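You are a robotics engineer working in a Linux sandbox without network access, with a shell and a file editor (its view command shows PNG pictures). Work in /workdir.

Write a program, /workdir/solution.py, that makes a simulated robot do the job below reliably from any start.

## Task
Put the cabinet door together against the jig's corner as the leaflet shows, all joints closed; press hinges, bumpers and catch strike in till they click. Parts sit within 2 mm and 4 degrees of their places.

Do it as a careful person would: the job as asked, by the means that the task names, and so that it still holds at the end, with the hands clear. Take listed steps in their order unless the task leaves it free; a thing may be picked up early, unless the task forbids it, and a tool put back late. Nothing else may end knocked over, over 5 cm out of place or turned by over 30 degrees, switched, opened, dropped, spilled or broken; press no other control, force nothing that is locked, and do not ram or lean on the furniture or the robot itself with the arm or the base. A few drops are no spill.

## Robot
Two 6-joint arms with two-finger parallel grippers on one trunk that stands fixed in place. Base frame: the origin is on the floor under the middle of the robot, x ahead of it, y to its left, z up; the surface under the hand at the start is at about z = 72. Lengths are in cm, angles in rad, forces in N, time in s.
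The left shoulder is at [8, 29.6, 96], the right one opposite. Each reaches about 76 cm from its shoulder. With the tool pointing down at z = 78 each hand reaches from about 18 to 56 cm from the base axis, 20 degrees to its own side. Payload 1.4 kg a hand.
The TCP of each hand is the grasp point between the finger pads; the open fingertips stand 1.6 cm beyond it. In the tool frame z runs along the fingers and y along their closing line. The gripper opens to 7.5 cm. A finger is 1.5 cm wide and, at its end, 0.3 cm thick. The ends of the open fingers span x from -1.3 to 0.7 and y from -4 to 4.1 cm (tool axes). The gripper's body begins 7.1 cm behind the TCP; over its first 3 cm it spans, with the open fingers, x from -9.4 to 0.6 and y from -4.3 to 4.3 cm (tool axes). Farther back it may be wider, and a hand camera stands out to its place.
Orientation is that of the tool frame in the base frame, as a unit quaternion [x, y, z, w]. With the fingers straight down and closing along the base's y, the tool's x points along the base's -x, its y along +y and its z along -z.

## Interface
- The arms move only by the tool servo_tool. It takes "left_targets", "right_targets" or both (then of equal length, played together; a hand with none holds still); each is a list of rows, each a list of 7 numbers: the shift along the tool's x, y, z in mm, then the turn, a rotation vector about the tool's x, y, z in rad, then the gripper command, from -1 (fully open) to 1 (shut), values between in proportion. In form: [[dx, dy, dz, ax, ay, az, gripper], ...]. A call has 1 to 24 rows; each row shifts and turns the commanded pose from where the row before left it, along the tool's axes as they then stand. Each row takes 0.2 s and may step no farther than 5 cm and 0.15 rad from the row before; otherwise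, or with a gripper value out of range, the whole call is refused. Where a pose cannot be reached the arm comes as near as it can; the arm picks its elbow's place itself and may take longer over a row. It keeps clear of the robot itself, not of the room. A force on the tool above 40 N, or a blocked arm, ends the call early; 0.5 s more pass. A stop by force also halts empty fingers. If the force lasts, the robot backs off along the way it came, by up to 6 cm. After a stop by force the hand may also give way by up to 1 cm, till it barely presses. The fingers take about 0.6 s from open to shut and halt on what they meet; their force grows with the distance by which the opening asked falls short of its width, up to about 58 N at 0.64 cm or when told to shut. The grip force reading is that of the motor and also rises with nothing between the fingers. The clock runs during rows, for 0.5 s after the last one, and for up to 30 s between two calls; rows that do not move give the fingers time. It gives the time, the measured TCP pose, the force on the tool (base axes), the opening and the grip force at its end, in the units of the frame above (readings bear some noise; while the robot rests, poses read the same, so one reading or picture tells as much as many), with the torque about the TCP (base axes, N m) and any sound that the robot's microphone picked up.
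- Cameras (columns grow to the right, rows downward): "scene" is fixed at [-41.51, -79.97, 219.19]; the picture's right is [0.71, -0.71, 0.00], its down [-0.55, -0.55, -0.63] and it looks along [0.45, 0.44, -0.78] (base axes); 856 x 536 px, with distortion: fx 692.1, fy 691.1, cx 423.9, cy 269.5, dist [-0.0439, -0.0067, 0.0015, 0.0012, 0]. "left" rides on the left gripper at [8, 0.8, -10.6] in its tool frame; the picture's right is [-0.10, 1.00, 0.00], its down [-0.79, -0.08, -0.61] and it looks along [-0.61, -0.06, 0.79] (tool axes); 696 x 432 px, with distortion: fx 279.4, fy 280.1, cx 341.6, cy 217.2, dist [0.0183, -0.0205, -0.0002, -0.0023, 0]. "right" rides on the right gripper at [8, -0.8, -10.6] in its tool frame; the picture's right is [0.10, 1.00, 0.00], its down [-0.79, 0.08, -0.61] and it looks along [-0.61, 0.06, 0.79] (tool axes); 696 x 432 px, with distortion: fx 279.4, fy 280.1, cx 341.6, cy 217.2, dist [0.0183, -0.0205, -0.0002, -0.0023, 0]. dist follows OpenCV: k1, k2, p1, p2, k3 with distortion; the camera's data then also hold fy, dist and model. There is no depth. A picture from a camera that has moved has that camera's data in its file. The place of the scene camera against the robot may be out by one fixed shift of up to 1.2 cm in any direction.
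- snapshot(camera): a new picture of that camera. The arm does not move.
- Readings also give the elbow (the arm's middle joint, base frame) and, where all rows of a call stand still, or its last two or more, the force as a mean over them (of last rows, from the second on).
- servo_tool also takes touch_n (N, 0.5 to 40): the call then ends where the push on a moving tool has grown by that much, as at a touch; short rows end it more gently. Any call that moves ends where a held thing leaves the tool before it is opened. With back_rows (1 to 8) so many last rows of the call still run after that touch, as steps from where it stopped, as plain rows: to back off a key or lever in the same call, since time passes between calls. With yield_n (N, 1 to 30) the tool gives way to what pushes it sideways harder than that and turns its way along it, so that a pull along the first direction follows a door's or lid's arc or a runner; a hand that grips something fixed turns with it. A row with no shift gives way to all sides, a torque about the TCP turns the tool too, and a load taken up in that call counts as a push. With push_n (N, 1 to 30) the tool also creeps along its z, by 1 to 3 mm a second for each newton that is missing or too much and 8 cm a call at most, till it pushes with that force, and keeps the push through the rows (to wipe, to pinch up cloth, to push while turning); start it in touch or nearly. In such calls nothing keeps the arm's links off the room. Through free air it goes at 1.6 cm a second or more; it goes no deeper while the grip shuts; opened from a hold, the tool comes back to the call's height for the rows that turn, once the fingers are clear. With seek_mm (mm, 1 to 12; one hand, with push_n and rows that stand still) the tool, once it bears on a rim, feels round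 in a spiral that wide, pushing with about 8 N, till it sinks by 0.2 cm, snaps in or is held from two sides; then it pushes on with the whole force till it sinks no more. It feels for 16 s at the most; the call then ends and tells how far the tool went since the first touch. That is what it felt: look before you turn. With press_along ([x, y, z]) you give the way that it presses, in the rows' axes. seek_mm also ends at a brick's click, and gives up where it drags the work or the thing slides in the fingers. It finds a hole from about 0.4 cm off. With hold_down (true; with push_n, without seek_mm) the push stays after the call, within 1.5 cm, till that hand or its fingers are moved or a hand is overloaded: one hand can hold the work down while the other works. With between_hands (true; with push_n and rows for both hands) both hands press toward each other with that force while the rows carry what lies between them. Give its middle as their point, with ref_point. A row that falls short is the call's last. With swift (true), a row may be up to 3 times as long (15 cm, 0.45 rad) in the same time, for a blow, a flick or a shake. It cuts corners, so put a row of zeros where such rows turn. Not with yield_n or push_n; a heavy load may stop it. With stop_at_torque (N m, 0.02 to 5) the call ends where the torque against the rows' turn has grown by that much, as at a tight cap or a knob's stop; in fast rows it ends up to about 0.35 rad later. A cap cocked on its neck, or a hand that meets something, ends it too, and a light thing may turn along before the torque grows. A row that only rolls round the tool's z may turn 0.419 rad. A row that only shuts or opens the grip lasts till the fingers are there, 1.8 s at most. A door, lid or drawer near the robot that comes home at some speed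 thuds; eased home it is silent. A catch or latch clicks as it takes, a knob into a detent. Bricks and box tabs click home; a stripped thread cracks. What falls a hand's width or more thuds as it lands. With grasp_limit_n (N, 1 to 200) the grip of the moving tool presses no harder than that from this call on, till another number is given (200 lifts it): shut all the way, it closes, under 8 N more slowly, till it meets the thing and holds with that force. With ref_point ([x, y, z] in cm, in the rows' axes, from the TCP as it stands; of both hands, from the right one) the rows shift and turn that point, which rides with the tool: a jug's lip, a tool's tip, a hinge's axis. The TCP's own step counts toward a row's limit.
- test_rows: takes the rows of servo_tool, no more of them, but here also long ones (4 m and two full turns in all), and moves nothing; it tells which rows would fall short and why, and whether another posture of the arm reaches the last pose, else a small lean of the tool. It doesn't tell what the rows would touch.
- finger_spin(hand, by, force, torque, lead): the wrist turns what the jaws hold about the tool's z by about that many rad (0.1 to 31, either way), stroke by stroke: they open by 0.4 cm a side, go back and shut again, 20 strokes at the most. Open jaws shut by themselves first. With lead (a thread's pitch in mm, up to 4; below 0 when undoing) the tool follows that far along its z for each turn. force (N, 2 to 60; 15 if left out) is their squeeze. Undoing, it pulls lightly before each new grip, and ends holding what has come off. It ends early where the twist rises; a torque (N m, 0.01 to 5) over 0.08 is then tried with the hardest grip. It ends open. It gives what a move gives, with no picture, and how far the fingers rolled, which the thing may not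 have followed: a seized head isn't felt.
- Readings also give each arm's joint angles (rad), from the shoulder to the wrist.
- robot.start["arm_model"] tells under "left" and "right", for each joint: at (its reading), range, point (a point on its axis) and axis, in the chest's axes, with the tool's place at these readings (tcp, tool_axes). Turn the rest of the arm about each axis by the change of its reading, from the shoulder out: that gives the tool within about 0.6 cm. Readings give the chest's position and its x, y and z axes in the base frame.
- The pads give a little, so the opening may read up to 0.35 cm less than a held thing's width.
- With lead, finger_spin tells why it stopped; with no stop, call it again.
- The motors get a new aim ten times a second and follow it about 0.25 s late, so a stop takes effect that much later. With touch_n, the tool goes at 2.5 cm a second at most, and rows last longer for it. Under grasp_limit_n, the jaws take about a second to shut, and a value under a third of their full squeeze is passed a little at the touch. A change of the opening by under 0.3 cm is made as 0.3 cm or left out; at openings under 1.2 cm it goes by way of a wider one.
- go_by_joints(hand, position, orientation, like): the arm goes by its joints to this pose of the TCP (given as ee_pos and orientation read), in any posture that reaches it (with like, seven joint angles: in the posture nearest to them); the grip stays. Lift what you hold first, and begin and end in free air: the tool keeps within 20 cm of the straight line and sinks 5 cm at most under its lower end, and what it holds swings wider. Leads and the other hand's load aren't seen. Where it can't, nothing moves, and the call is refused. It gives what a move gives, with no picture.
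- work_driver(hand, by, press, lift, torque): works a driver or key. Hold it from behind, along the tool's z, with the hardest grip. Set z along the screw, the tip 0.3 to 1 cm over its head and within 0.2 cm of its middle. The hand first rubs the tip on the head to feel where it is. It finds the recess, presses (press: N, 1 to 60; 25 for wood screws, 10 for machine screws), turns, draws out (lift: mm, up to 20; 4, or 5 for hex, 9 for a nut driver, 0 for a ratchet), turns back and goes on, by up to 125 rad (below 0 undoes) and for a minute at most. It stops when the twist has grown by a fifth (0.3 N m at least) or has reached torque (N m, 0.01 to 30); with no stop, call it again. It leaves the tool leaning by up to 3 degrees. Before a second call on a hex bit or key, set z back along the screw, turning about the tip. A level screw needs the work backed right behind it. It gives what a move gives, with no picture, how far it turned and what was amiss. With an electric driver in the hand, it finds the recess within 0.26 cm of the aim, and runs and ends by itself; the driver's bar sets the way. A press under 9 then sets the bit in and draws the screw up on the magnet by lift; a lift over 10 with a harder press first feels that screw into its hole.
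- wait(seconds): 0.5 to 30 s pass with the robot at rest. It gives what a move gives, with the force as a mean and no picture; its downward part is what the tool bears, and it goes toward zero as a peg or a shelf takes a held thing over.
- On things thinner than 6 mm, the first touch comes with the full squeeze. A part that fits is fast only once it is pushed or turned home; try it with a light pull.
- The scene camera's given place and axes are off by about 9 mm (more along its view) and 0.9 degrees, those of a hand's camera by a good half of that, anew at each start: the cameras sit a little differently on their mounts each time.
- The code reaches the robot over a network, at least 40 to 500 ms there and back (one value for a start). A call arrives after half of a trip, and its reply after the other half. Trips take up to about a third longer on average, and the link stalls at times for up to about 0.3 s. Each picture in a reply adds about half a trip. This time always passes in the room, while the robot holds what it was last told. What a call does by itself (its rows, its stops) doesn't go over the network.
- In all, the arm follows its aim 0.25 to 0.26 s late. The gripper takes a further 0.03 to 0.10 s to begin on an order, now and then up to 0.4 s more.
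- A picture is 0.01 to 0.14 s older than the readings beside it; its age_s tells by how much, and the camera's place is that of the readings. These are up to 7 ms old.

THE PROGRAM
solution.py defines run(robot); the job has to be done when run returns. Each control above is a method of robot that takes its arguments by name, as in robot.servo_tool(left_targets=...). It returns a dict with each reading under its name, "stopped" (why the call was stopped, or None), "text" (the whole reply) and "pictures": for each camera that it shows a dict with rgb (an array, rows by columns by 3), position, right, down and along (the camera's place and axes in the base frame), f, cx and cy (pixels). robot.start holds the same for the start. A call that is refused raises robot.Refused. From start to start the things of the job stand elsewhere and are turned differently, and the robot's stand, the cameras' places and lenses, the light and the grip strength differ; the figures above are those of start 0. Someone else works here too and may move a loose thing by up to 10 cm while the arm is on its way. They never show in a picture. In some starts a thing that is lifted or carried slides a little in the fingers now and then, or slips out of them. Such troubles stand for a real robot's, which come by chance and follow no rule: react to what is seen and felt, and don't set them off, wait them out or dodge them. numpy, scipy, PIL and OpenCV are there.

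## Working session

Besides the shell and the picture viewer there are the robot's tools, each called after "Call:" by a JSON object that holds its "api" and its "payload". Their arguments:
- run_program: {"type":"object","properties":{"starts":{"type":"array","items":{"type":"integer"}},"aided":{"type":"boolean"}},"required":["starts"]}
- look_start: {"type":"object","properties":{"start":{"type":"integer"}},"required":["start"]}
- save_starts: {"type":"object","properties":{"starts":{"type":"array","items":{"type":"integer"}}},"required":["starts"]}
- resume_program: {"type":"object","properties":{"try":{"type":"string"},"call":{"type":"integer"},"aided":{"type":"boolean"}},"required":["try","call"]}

Start 0 reads:
time: 0.0
left_ee_pos: [30.92, 24.7, 98.72]
left_orientation: [0.0, 1.0, 0.002, 0.001]
left_ft_force: [0.7, 0.3, 0.2]
left_moment: [0.03, -0.02, -0.02]
left_opening: 7.5
left_finger_force: 0.1
left_joint angles: [0.182, 0.096, 0.0, 1.696, 1.349, 1.574, 0.182]
left_elbow: [10.5, 29.21, 122.3]
right_ee_pos: [37.21, -46.19, 93.78]
right_orientation: [0.001, 1.0, -0.009, 0.002]
right_ft_force: [-0.3, -0.2, 0.1]
right_moment: [0.0, 0.0, -0.01]
right_opening: 7.5
right_finger_force: 0.1
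right_joint angles: [-0.421, 0.461, 0.0, 1.422, 1.248, 1.585, -0.419]
right_elbow: [18.51, -35.6, 119.59]
chest position: [-0.0, -0.0, 96.0]
chest axes: [[1.0, 0.0, 0.0], [0.0, 1.0, 0.0], [0.0, 0.0, 1.0]]
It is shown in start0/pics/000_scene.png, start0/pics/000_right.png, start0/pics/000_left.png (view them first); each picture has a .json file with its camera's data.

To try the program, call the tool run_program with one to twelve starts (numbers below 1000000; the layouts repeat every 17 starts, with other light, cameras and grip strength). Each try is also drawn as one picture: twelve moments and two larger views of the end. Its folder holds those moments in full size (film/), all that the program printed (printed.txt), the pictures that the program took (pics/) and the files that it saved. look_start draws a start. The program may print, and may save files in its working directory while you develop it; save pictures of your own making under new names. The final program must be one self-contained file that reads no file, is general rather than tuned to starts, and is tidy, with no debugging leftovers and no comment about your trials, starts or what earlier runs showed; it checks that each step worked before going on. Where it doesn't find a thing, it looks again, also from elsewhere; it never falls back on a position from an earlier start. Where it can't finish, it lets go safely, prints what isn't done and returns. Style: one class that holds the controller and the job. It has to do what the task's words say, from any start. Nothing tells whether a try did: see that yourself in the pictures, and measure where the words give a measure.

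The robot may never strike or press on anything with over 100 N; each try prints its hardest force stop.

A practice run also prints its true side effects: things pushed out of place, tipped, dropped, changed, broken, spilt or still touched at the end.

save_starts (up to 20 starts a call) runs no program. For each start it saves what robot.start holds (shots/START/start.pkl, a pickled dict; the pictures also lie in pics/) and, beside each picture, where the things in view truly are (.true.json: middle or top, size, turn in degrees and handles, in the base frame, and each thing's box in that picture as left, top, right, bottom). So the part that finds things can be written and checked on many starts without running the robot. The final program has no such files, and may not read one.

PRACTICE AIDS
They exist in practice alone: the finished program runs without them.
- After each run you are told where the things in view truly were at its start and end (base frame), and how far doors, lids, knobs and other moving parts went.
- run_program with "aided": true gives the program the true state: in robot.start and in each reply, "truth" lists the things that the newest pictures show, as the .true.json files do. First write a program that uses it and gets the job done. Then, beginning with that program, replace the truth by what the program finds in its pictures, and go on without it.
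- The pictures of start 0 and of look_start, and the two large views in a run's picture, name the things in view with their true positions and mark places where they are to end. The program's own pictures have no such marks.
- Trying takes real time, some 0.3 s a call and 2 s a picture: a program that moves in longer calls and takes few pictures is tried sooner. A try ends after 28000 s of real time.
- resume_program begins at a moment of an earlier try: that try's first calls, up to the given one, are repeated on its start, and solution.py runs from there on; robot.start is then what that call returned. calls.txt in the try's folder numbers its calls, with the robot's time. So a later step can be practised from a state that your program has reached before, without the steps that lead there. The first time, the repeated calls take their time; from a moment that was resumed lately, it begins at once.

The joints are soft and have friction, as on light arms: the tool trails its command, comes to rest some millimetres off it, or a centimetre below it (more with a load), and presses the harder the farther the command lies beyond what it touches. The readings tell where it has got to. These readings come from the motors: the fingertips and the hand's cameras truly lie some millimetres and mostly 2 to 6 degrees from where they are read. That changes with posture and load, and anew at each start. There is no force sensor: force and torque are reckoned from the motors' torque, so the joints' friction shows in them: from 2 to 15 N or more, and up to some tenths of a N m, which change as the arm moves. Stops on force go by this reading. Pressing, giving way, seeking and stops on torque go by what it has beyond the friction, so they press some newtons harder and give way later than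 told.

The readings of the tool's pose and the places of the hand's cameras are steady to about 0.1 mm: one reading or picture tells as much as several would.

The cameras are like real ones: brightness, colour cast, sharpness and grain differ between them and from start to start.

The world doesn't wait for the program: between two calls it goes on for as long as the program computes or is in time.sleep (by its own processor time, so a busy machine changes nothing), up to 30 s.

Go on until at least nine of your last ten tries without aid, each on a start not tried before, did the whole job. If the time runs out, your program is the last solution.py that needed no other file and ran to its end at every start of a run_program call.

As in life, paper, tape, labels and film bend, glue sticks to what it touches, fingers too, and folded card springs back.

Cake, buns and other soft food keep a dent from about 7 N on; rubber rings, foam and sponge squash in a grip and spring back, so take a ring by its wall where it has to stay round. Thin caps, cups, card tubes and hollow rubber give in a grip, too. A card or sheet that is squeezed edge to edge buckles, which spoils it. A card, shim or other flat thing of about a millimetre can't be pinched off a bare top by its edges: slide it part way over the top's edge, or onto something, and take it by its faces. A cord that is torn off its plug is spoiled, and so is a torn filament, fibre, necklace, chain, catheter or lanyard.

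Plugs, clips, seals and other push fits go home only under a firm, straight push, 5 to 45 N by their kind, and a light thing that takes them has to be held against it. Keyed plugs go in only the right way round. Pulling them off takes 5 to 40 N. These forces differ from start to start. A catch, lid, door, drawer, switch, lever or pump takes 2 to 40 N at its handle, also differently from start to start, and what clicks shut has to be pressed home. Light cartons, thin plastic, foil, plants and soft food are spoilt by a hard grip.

```bash
cd /workdir; ls -laR . | head -50; cat start0/pics/*.json; nproc; free -g; python3 -c "import cv2, scipy, numpy; print(cv2.__version__, scipy.__version__, numpy.__version__)"; pip list 2>/dev/null
```

```text
.:
total 16
drwxr-xr-x  4 agent agent 4096 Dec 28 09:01 .
drwxr-xr-x 22 root  root  4096 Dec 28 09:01 ..
drwxr-xr-x  2 agent agent 4096 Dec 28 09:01 pics
drwxr-xr-x  3 agent agent 4096 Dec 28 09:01 start0

./pics:
total 8
drwxr-xr-x 2 agent agent 4096 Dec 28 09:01 .
drwxr-xr-x 4 agent agent 4096 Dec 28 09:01 ..

./start0:
total 12
drwxr-xr-x 3 agent agent 4096 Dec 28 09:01 .
drwxr-xr-x 4 agent agent 4096 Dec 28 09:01 ..
drwxr-xr-x 2 agent agent 4096 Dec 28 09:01 pics

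./start0/pics:
total 1552
drwxr-xr-x 2 agent agent   4096 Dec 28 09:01 .
drwxr-xr-x 3 agent agent   4096 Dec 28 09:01 ..
-rw-r--r-- 1 agent agent    276 Jan  1  1970 000_left.json
-rw-r--r-- 1 agent agent 404830 Jan  1  1970 000_left.png
-rw-r--r-- 1 agent agent    276 Jan  1  1970 000_right.json
-rw-r--r-- 1 agent agent 450087 Jan  1  1970 000_right.png
-rw-r--r-- 1 agent agent    275 Jan  1  1970 000_scene.json
-rw-r--r-- 1 agent agent 709709 Jan  1  1970 000_scene.png
{"position": [22.95, 25.6, 109.37], "right": [0.0975, 0.9952, 0.0043], "down": [0.7859, -0.0797, 0.6131], "along": [0.6106, -0.0564, -0.7899], "f": 279.4, "cx": 341.6, "cy": 217.2, "fy": 280.1, "dist": [0.0183, -0.0205, -0.0002, -0.0023, 0], "model": "radial", "age_s": 0.038}{"position": [29.2, -46.77, 104.36], "right": [-0.0963, 0.9952, -0.0166], "down": [0.7849, 0.0862, 0.6136], "along": [0.6121, 0.046, -0.7895], "f": 279.4, "cx": 341.6, "cy": 217.2, "fy": 280.1, "dist": [0.0183, -0.0205, -0.0002, -0.0023, 0], "model": "radial", "age_s": 0.034}{"position": [-41.51, -79.97, 219.19], "right": [0.7062, -0.708, 0.0], "down": [-0.5505, -0.549, -0.6289], "along": [0.4453, 0.4441, -0.7775], "f": 692.1, "cx": 423.9, "cy": 269.5, "fy": 691.1, "dist": [-0.0439, -0.0067, 0.0015, 0.0012, 0], "model": "radial", "age_s": 0.101}2
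               total        used        free      shared  buff/cache   available
Mem:               3           0           3           0           0           3
Swap:              0           0           0
4.12.0 1.16.1 2.3.5
```

View /workdir/start0/pics/000_scene.png

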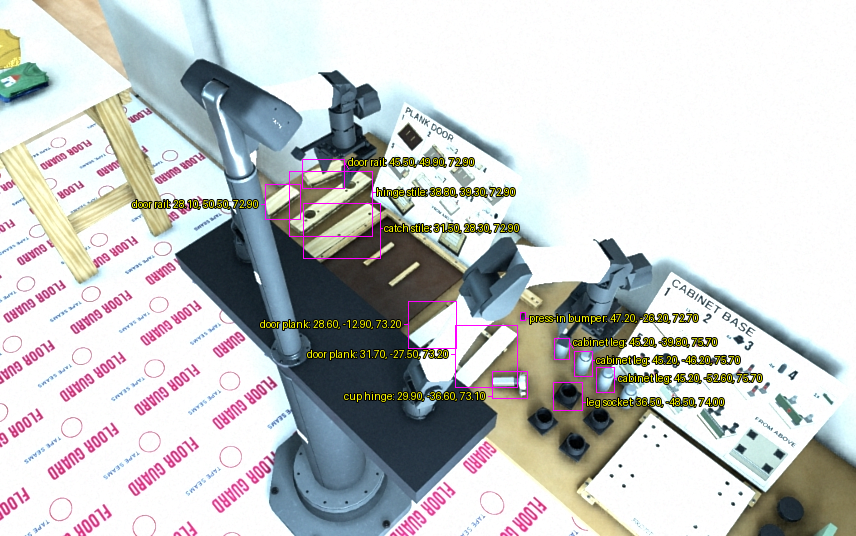

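View /workdir/start0/pics/000_right.png

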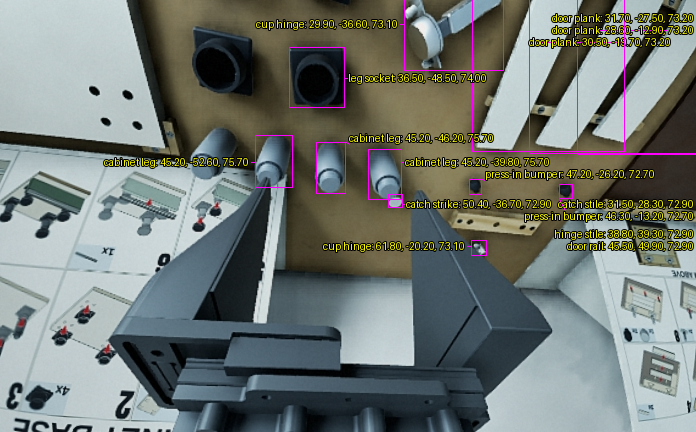

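View /workdir/start0/pics/000_left.png

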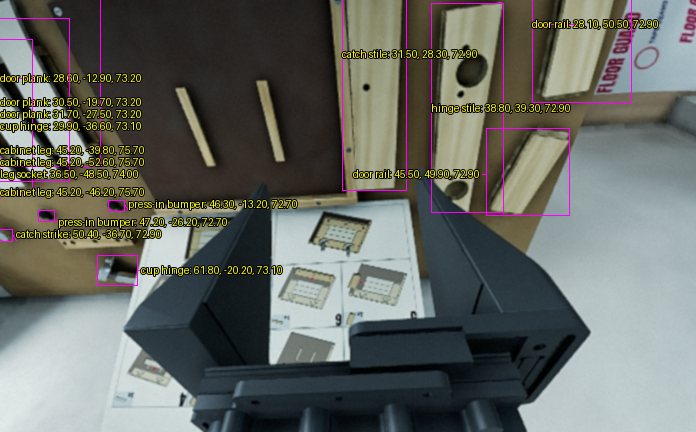

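Call:
{"api": "save_starts", "payload": {"starts": [0,1,2,3,4,5,6,7,8,9,10,11,12,13,14,15,16]}}

```text
shots/0: start.pkl, pics/000_scene.true.json, pics/000_right.true.json, pics/000_left.true.json
shots/1: start.pkl, pics/000_scene.true.json, pics/000_right.true.json, pics/000_left.true.json
shots/2: start.pkl, pics/000_scene.true.json, pics/000_right.true.json, pics/000_left.true.json
shots/3: start.pkl, pics/000_scene.true.json, pics/000_right.true.json, pics/000_left.true.json
shots/4: start.pkl, pics/000_scene.true.json, pics/000_right.true.json, pics/000_left.true.json
shots/5: start.pkl, pics/000_scene.true.json, pics/000_right.true.json, pics/000_left.true.json
shots/6: start.pkl, pics/000_scene.true.json, pics/000_right.true.json, pics/000_left.true.json
shots/7: start.pkl, pics/000_scene.true.json, pics/000_right.true.json, pics/000_left.true.json
shots/8: start.pkl, pics/000_scene.true.json, pics/000_right.true.json, pics/000_left.true.json
shots/9: start.pkl, pics/000_scene.true.json, pics/000_right.true.json, pics/000_left.true.json
shots/10: start.pkl, pics/000_scene.true.json, pics/000_right.true.json, pics/000_left.true.json
shots/11: start.pkl, pics/000_scene.true.json, pics/000_right.true.json, pics/000_left.true.json
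shots/12: start.pkl, pics/000_scene.true.json, pics/000_right.true.json, pics/000_left.true.json
shots/13: start.pkl, pics/000_scene.true.json, pics/000_right.true.json, pics/000_left.true.json
shots/14: start.pkl, pics/000_scene.true.json, pics/000_right.true.json, pics/000_left.true.json
shots/15: start.pkl, pics/000_scene.true.json, pics/000_right.true.json, pics/000_left.true.json
shots/16: start.pkl, pics/000_scene.true.json, pics/000_right.true.json, pics/000_left.true.json
```

Call:
{"api": "look_start", "payload": {"start": 1}}

```text
time: 0.0
left_ee_pos: [33.75, 24.96, 93.77]
left_orientation: [0.0, 1.0, 0.003, -0.004]
left_ft_force: [0.9, 0.0, -0.3]
left_moment: [0.02, 0.0, -0.02]
left_opening: 7.5
left_finger_force: 0.0
left_joint angles: [0.159, 0.222, 0.0, 1.747, 1.18, 1.576, 0.159]
left_elbow: [13.69, 28.81, 121.79]
right_ee_pos: [29.1, -42.04, 96.37]
right_orientation: [0.001, 1.0, -0.005, -0.004]
right_ft_force: [0.8, 0.3, -0.1]
right_moment: [0.02, 0.02, -0.04]
right_opening: 7.5
right_finger_force: 0.0
right_joint angles: [-0.405, 0.112, 0.0, 1.773, 1.258, 1.583, -0.403]
right_elbow: [10.52, -31.99, 122.21]
chest position: [0.01, 0.0, 95.99]
chest axes: [[1.0, -0.0004, 0.0], [0.0004, 1.0, 0.0], [0.0, 0.0, 1.0]]
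pictures: runs/002_start1/pics/000_scene.png, runs/002_start1/pics/000_right.png, runs/002_start1/pics/000_left.png
```

```bash
cd /workdir; ls -R shots/0 runs; for c in scene left right; do echo == $c; python3 -c "
import json
d=json.load(open('shots/0/pics/000_$c.true.json'))
print(type(d))
for x in (d if isinstance(d,list) else d.items()): print(x)
"; done; python3 -c "
import pickle
d=pickle.load(open('shots/0/start.pkl','rb'))
for k,v in d.items():
    if k=='pictures':
        for c,p in v.items(): print(c,{a:(b if a!='rgb' else b.shape) for a,b in p.items()})
    else: print(k,':',v)
"
```

```text
runs:
002_start1

runs/002_start1:
pics

runs/002_start1/pics:
000_left.json
000_left.png
000_right.json
000_right.png
000_scene.json
000_scene.png

shots/0:
pics
start.pkl

shots/0/pics:
000_left.json
000_left.png
000_left.true.json
000_right.json
000_right.png
000_right.true.json
000_scene.json
000_scene.png
000_scene.true.json
== scene
<class 'dict'>
('time_s', 0.0)
('things', [{'name': 'hinge stile', 'centre': [38.8, 39.3, 72.9], 'size': [28.0, 5.5, 1.9], 'yaw': 3.0, 'tilt': 0, 'foot_top_z': [72.0, 73.9], 'box': [289, 171, 372, 236]}, {'name': 'catch stile', 'centre': [31.5, 28.3, 72.9], 'size': [28.0, 5.5, 1.9], 'yaw': 0.0, 'tilt': 0, 'foot_top_z': [72.0, 73.9], 'box': [303, 203, 380, 258]}, {'name': 'door rail', 'centre': [28.1, 50.5, 72.9], 'size': [5.0, 13.4, 1.9], 'yaw': -85.0, 'tilt': 0, 'foot_top_z': [72.0, 73.9], 'box': [265, 184, 300, 219]}, {'name': 'door rail', 'centre': [45.5, 49.9, 72.9], 'size': [5.0, 13.4, 1.9], 'yaw': -103.0, 'tilt': 0, 'foot_top_z': [72.0, 73.9], 'box': [302, 159, 344, 188]}, {'name': 'door plank', 'centre': [28.6, -12.9, 73.2], 'size': [19.4, 4.4, 0.6], 'yaw': -4.0, 'tilt': 0, 'foot_top_z': [72.9, 73.5], 'box': [408, 301, 456, 348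]}, {'name': 'door plank', 'centre': [30.5, -19.7, 73.2], 'size': [19.4, 4.4, 0.6], 'yaw': 0.0, 'tilt': 0, 'foot_top_z': [72.9, 73.5]}, {'name': 'door plank', 'centre': [31.7, -27.5, 73.2], 'size': [19.4, 4.4, 0.6], 'yaw': 4.0, 'tilt': 0, 'foot_top_z': [72.9, 73.5], 'box': [455, 325, 517, 387]}, {'name': 'cup hinge', 'centre': [29.9, -36.6, 73.1], 'size': [6.2, 3.8, 7.8], 'yaw': -143.0, 'tilt': 105, 'foot_top_z': [70.3, 76.0], 'box': [492, 371, 527, 398]}, {'name': 'cup hinge', 'centre': [61.8, -20.2, 73.1], 'size': [6.2, 3.8, 7.8], 'yaw': 139.0, 'tilt': 105, 'foot_top_z': [70.3, 76.0]}, {'name': 'press-in bumper', 'centre': [47.2, -26.2, 72.7], 'size': [1.4, 1.4, 2.0], 'yaw': 37.0, 'tilt': 90, 'foot_top_z': [72.0, 73.4], 'box': [520, 312, 525, 320]}, {'name': 'catch strike', 'centre': [50.4, -36.7, 72.9], 'size': [1.8, 1.8, 1.8], 'yaw': -87.0, 'tilt': 0, 'foot_top_z': [72.0, 73.8]}, {'name': 'press-in bumper', 'centre': [46.3, -13.2, 72.7], 'size': [1.4, 1.4, 2.0], 'yaw': 46.0, 'tilt': 90, 'foot_top_z': [72.0, 73.4]}, {'name': 'cabinet leg', 'centre': [45.2, -46.2, 75.7], 'size': [3.2, 3.2, 7.4], 'yaw': -90.0, 'tilt': 0, 'foot_top_z': [72.0, 79.4], 'box': [574, 351, 592, 376]}, {'name': 'leg socket', 'centre': [36.5, -48.5, 74.0], 'size': [5.2, 5.2, 4.0], 'yaw': -82.0, 'tilt': 0, 'foot_top_z': [72.0, 76.0], 'box': [553, 382, 582, 410]}, {'name': 'cabinet leg', 'centre': [45.2, -52.6, 75.7], 'size': [3.2, 3.2, 7.4], 'yaw': -90.0, 'tilt': 0, 'foot_top_z': [72.0, 79.4], 'box': [596, 367, 614, 392]}, {'name': 'cabinet leg', 'centre': [45.2, -39.8, 75.7], 'size': [3.2, 3.2, 7.4], 'yaw': -90.0, 'tilt': 0, 'foot_top_z': [72.0, 79.4], 'box': [554, 338, 569, 359]}])
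== left
<class 'dict'>
('time_s', 0.0)
('things', [{'name': 'hinge stile', 'centre': [38.8, 39.3, 72.9], 'size': [28.0, 5.5, 1.9], 'yaw': 3.0, 'tilt': 0, 'foot_top_z': [72.0, 73.9], 'box': [431, 3, 503, 212]}, {'name': 'catch stile', 'centre': [31.5, 28.3, 72.9], 'size': [28.0, 5.5, 1.9], 'yaw': 0.0, 'tilt': 0, 'foot_top_z': [72.0, 73.9], 'box': [342, -86, 406, 190]}, {'name': 'door rail', 'centre': [28.1, 50.5, 72.9], 'size': [5.0, 13.4, 1.9], 'yaw': -85.0, 'tilt': 0, 'foot_top_z': [72.0, 73.9], 'box': [532, -52, 631, 102]}, {'name': 'door rail', 'centre': [45.5, 49.9, 72.9], 'size': [5.0, 13.4, 1.9], 'yaw': -103.0, 'tilt': 0, 'foot_top_z': [72.0, 73.9], 'box': [486, 128, 569, 215]}, {'name': 'door plank', 'centre': [28.6, -12.9, 73.2], 'size': [19.4, 4.4, 0.6], 'yaw': -4.0, 'tilt': 0, 'foot_top_z': [72.9, 73.5], 'box': [-36, -11, 100, 166]}, {'name': 'door plank', 'centre': [30.5, -19.7, 73.2], 'size': [19.4, 4.4, 0.6], 'yaw': 0.0, 'tilt': 0, 'foot_top_z': [72.9, 73.5], 'box': [-67, 18, 69, 181]}, {'name': 'door plank', 'centre': [31.7, -27.5, 73.2], 'size': [19.4, 4.4, 0.6], 'yaw': 4.0, 'tilt': 0, 'foot_top_z': [72.9, 73.5], 'box': [-87, 39, 32, 193]}, {'name': 'cup hinge', 'centre': [29.9, -36.6, 73.1], 'size': [6.2, 3.8, 7.8], 'yaw': -143.0, 'tilt': 105, 'foot_top_z': [70.3, 76.0], 'box': [-86, 98, -53, 160]}, {'name': 'cup hinge', 'centre': [61.8, -20.2, 73.1], 'size': [6.2, 3.8, 7.8], 'yaw': 139.0, 'tilt': 105, 'foot_top_z': [70.3, 76.0], 'box': [97, 255, 137, 285]}, {'name': 'press-in bumper', 'centre': [47.2, -26.2, 72.7], 'size': [1.4, 1.4, 2.0], 'yaw': 37.0, 'tilt': 90, 'foot_top_z': [72.0, 73.4], 'box': [38, 210, 54, 221]}, {'name': 'catch strike', 'centre': [50.4, -36.7, 72.9], 'size': [1.8, 1.8, 1.8], 'yaw': -87.0, 'tilt': 0, 'foot_top_z': [72.0, 73.8], 'box':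 [-4, 229, 12, 241]}, {'name': 'press-in bumper', 'centre': [46.3, -13.2, 72.7], 'size': [1.4, 1.4, 2.0], 'yaw': 46.0, 'tilt': 90, 'foot_top_z': [72.0, 73.4], 'box': [108, 200, 124, 211]}, {'name': 'cabinet leg', 'centre': [45.2, -46.2, 75.7], 'size': [3.2, 3.2, 7.4], 'yaw': -90.0, 'tilt': 0, 'foot_top_z': [72.0, 79.4], 'box': [-84, 204, -45, 244]}, {'name': 'leg socket', 'centre': [36.5, -48.5, 74.0], 'size': [5.2, 5.2, 4.0], 'yaw': -82.0, 'tilt': 0, 'foot_top_z': [72.0, 76.0], 'box': [-89, 155, -73, 195]}, {'name': 'cabinet leg', 'centre': [45.2, -52.6, 75.7], 'size': [3.2, 3.2, 7.4], 'yaw': -90.0, 'tilt': 0, 'foot_top_z': [72.0, 79.4], 'box': [-90, 207, -67, 245]}, {'name': 'cabinet leg', 'centre': [45.2, -39.8, 75.7], 'size': [3.2, 3.2, 7.4], 'yaw': -90.0, 'tilt': 0, 'foot_top_z': [72.0, 79.4], 'box': [-67, 202, -16, 242]}])
== right
<class 'dict'>
('time_s', 0.0)
('things', [{'name': 'hinge stile', 'centre': [38.8, 39.3, 72.9], 'size': [28.0, 5.5, 1.9], 'yaw': 3.0, 'tilt': 0, 'foot_top_z': [72.0, 73.9], 'box': [754, 209, 759, 255]}, {'name': 'catch stile', 'centre': [31.5, 28.3, 72.9], 'size': [28.0, 5.5, 1.9], 'yaw': 0.0, 'tilt': 0, 'foot_top_z': [72.0, 73.9], 'box': [752, 184, 759, 221]}, {'name': 'door rail', 'centre': [28.1, 50.5, 72.9], 'size': [5.0, 13.4, 1.9], 'yaw': -85.0, 'tilt': 0, 'foot_top_z': [72.0, 73.9]}, {'name': 'door rail', 'centre': [45.5, 49.9, 72.9], 'size': [5.0, 13.4, 1.9], 'yaw': -103.0, 'tilt': 0, 'foot_top_z': [72.0, 73.9], 'box': [757, 239, 759, 250]}, {'name': 'door plank', 'centre': [28.6, -12.9, 73.2], 'size': [19.4, 4.4, 0.6], 'yaw': -4.0, 'tilt': 0, 'foot_top_z': [72.9, 73.5], 'box': [577, -90, 755, 154]}, {'name': 'door plank', 'centre': [30.5, -19.7, 73.2], 'size': [19.4, 4.4, 0.6], 'yaw': 0.0, 'tilt': 0, 'foot_top_z': [72.9, 73.5],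 'box': [529, -83, 711, 153]}, {'name': 'door plank', 'centre': [31.7, -27.5, 73.2], 'size': [19.4, 4.4, 0.6], 'yaw': 4.0, 'tilt': 0, 'foot_top_z': [72.9, 73.5], 'box': [472, -84, 624, 151]}, {'name': 'cup hinge', 'centre': [29.9, -36.6, 73.1], 'size': [6.2, 3.8, 7.8], 'yaw': -143.0, 'tilt': 105, 'foot_top_z': [70.3, 76.0], 'box': [404, -19, 503, 70]}, {'name': 'cup hinge', 'centre': [61.8, -20.2, 73.1], 'size': [6.2, 3.8, 7.8], 'yaw': 139.0, 'tilt': 105, 'foot_top_z': [70.3, 76.0], 'box': [471, 240, 486, 255]}, {'name': 'press-in bumper', 'centre': [47.2, -26.2, 72.7], 'size': [1.4, 1.4, 2.0], 'yaw': 37.0, 'tilt': 90, 'foot_top_z': [72.0, 73.4], 'box': [469, 179, 481, 194]}, {'name': 'catch strike', 'centre': [50.4, -36.7, 72.9], 'size': [1.8, 1.8, 1.8], 'yaw': -87.0, 'tilt': 0, 'foot_top_z': [72.0, 73.8], 'box': [388, 194, 402, 207]}, {'name': 'press-in bumper', 'centre': [46.3, -13.2, 72.7], 'size': [1.4, 1.4, 2.0], 'yaw': 46.0, 'tilt': 90, 'foot_top_z': [72.0, 73.4], 'box': [559, 184, 572, 198]}, {'name': 'cabinet leg', 'centre': [45.2, -46.2, 75.7], 'size': [3.2, 3.2, 7.4], 'yaw': -90.0, 'tilt': 0, 'foot_top_z': [72.0, 79.4], 'box': [316, 142, 345, 193]}, {'name': 'leg socket', 'centre': [36.5, -48.5, 74.0], 'size': [5.2, 5.2, 4.0], 'yaw': -82.0, 'tilt': 0, 'foot_top_z': [72.0, 76.0], 'box': [289, 47, 344, 107]}, {'name': 'cabinet leg', 'centre': [45.2, -52.6, 75.7], 'size': [3.2, 3.2, 7.4], 'yaw': -90.0, 'tilt': 0, 'foot_top_z': [72.0, 79.4], 'box': [255, 135, 292, 187]}, {'name': 'cabinet leg', 'centre': [45.2, -39.8, 75.7], 'size': [3.2, 3.2, 7.4], 'yaw': -90.0, 'tilt': 0, 'foot_top_z': [72.0, 79.4], 'box': [368, 149, 401, 199]}])
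stopped : None
text : time: 0.0
left_ee_pos: [30.92, 24.7, 98.72]
left_orientation: [0.0, 1.0, 0.002, 0.001]
left_ft_force: [0.7, 0.3, 0.2]
left_moment: [0.03, -0.02, -0.02]
left_opening: 7.5
left_finger_force: 0.1
left_joint angles: [0.182, 0.096, 0.0, 1.696, 1.349, 1.574, 0.182]
left_elbow: [10.5, 29.21, 122.3]
right_ee_pos: [37.21, -46.19, 93.78]
right_orientation: [0.001, 1.0, -0.009, 0.002]
right_ft_force: [-0.3, -0.2, 0.1]
right_moment: [0.0, 0.0, -0.01]
right_opening: 7.5
right_finger_force: 0.1
right_joint angles: [-0.421, 0.461, 0.0, 1.422, 1.248, 1.585, -0.419]
right_elbow: [18.51, -35.6, 119.59]
chest position: [-0.0, -0.0, 96.0]
chest axes: [[1.0, 0.0, 0.0], [0.0, 1.0, 0.0], [0.0, 0.0, 1.0]]
time : 0.0
left_ee_pos : [30.92, 24.7, 98.72]
left_orientation : [0.0, 1.0, 0.002, 0.001]
left_ft_force : [0.7, 0.3, 0.2]
left_moment : [0.03, -0.02, -0.02]
left_opening : 7.5
left_finger_force : 0.1
left_joint angles : [0.182, 0.096, 0.0, 1.696, 1.349, 1.574, 0.182]
left_elbow : [10.5, 29.21, 122.3]
right_ee_pos : [37.21, -46.19, 93.78]
right_orientation : [0.001, 1.0, -0.009, 0.002]
right_ft_force : [-0.3, -0.2, 0.1]
right_moment : [0.0, 0.0, -0.01]
right_opening : 7.5
right_finger_force : 0.1
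right_joint angles : [-0.421, 0.461, 0.0, 1.422, 1.248, 1.585, -0.419]
right_elbow : [18.51, -35.6, 119.59]
chest position : [-0.0, -0.0, 96.0]
chest axes : [[1.0, 0.0, 0.0], [0.0, 1.0, 0.0], [0.0, 0.0, 1.0]]
scene {'position': array([-41.51, -79.97, 219.19]), 'right': array([ 0.7062, -0.708 ,  0.    ]), 'down': array([-0.5505, -0.549 , -0.6289]), 'along': array([ 0.4453,  0.4441, -0.7775]), 'f': 692.1, 'cx': 423.9, 'cy': 269.5, 'fy': 691.1, 'dist': array([-0.0439, -0.0067,  0.0015,  0.0012,  0.    ]), 'model': 'radial', 'age_s': 0.101, 'rgb': (536, 856, 3)}
right {'position': array([ 29.2 , -46.77, 104.36]), 'right': array([-0.0963,  0.9952, -0.0166]), 'down': array([0.7849, 0.0862, 0.6136]), 'along': array([ 0.6121,  0.046 , -0.7895]), 'f': 279.4, 'cx': 341.6, 'cy': 217.2, 'fy': 280.1, 'dist': array([ 0.0183, -0.0205, -0.0002, -0.0023,  0.    ]), 'model': 'radial', 'age_s': 0.034, 'rgb': (432, 696, 3)}
left {'position': array([ 22.95,  25.6 , 109.37]), 'right': array([0.0975, 0.9952, 0.0043]), 'down': array([ 0.7859, -0.0797,  0.6131]), 'along': array([ 0.6106, -0.0564, -0.7899]), 'f': 279.4, 'cx': 341.6, 'cy': 217.2, 'fy': 280.1, 'dist': array([ 0.0183, -0.0205, -0.0002, -0.0023,  0.    ]), 'model': 'radial', 'age_s': 0.038, 'rgb': (432, 696, 3)}
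arm_model : {'left': {'at': [0.18134, 0.09652, 0.0, 1.69559, 1.34862, 1.57481, 0.18082], 'range': [[-2.58309, 3.01942], [-1.53589, 2.05949], [0.0, 0.0], [0.03491, 3.05433], [-1.53589, 1.53589], [0.03491, 3.10669], [-2.05949, 2.05949]], 'point': [[6.0, 30.0, -4.09], [7.97, 29.64, 0.0], [7.97, 29.64, 0.0], [10.47, 29.18, 26.28], [35.28, 24.63, 26.75], [39.17, 23.92, 19.35], [35.29, 24.64, 15.82]], 'axis': [[0.0, 0.0, -1.0], [0.1804, 0.9836, 0.0], [0.0, 0.0, 0.0], [0.1804, 0.9836, 0.0], [0.1804, 0.9836, 0.0], [0.9836, -0.1804, 0.0007], [-0.0014, -0.0039, 1.0]], 'slides': [False, False, False, False, False, False, False], 'tcp': [30.91, 24.7, 2.71], 'tool_axes': [[-1.0, 0.0006, -0.0014], [0.0006, 1.0, 0.0039], [0.0014, 0.0039, -1.0]]}, 'right': {'at': [-0.42132, 0.46112, 0.0, 1.42175, 1.24861, 1.58458, -0.41958], 'range': [[-2.58309, 3.01942], [-1.53589, 2.05949], [0.0, 0.0], [0.03491, 3.05433], [-1.53589, 1.53589], [0.03491, 3.10669], [-2.05949, 2.05949]], 'point': [[6.0, -30.0, -4.09], [7.83, -30.82, 0.0], [7.83, -30.82, 0.0], [18.55, -35.62, 23.64], [41.51, -45.91, 21.83], [45.18, -47.55, 14.47], [41.58, -46.0, 10.9]], 'axis': [[0.0, 0.0, 1.0], [0.4089, 0.9126, 0.0], [0.0, 0.0, 0.0], [0.4089, 0.9126, 0.0], [0.4089, 0.9126, 0.0], [-0.9125, 0.4089, -0.0099], [0.0034, -0.0167, -0.9999]], 'slides': [False, False, False, False, False, False, False], 'tcp': [37.23, -46.21, -2.22], 'tool_axes': [[-1.0, 0.0017, -0.0034], [0.0018, 0.9999, -0.0166], [0.0034, -0.0167, -0.9999]]}}
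```

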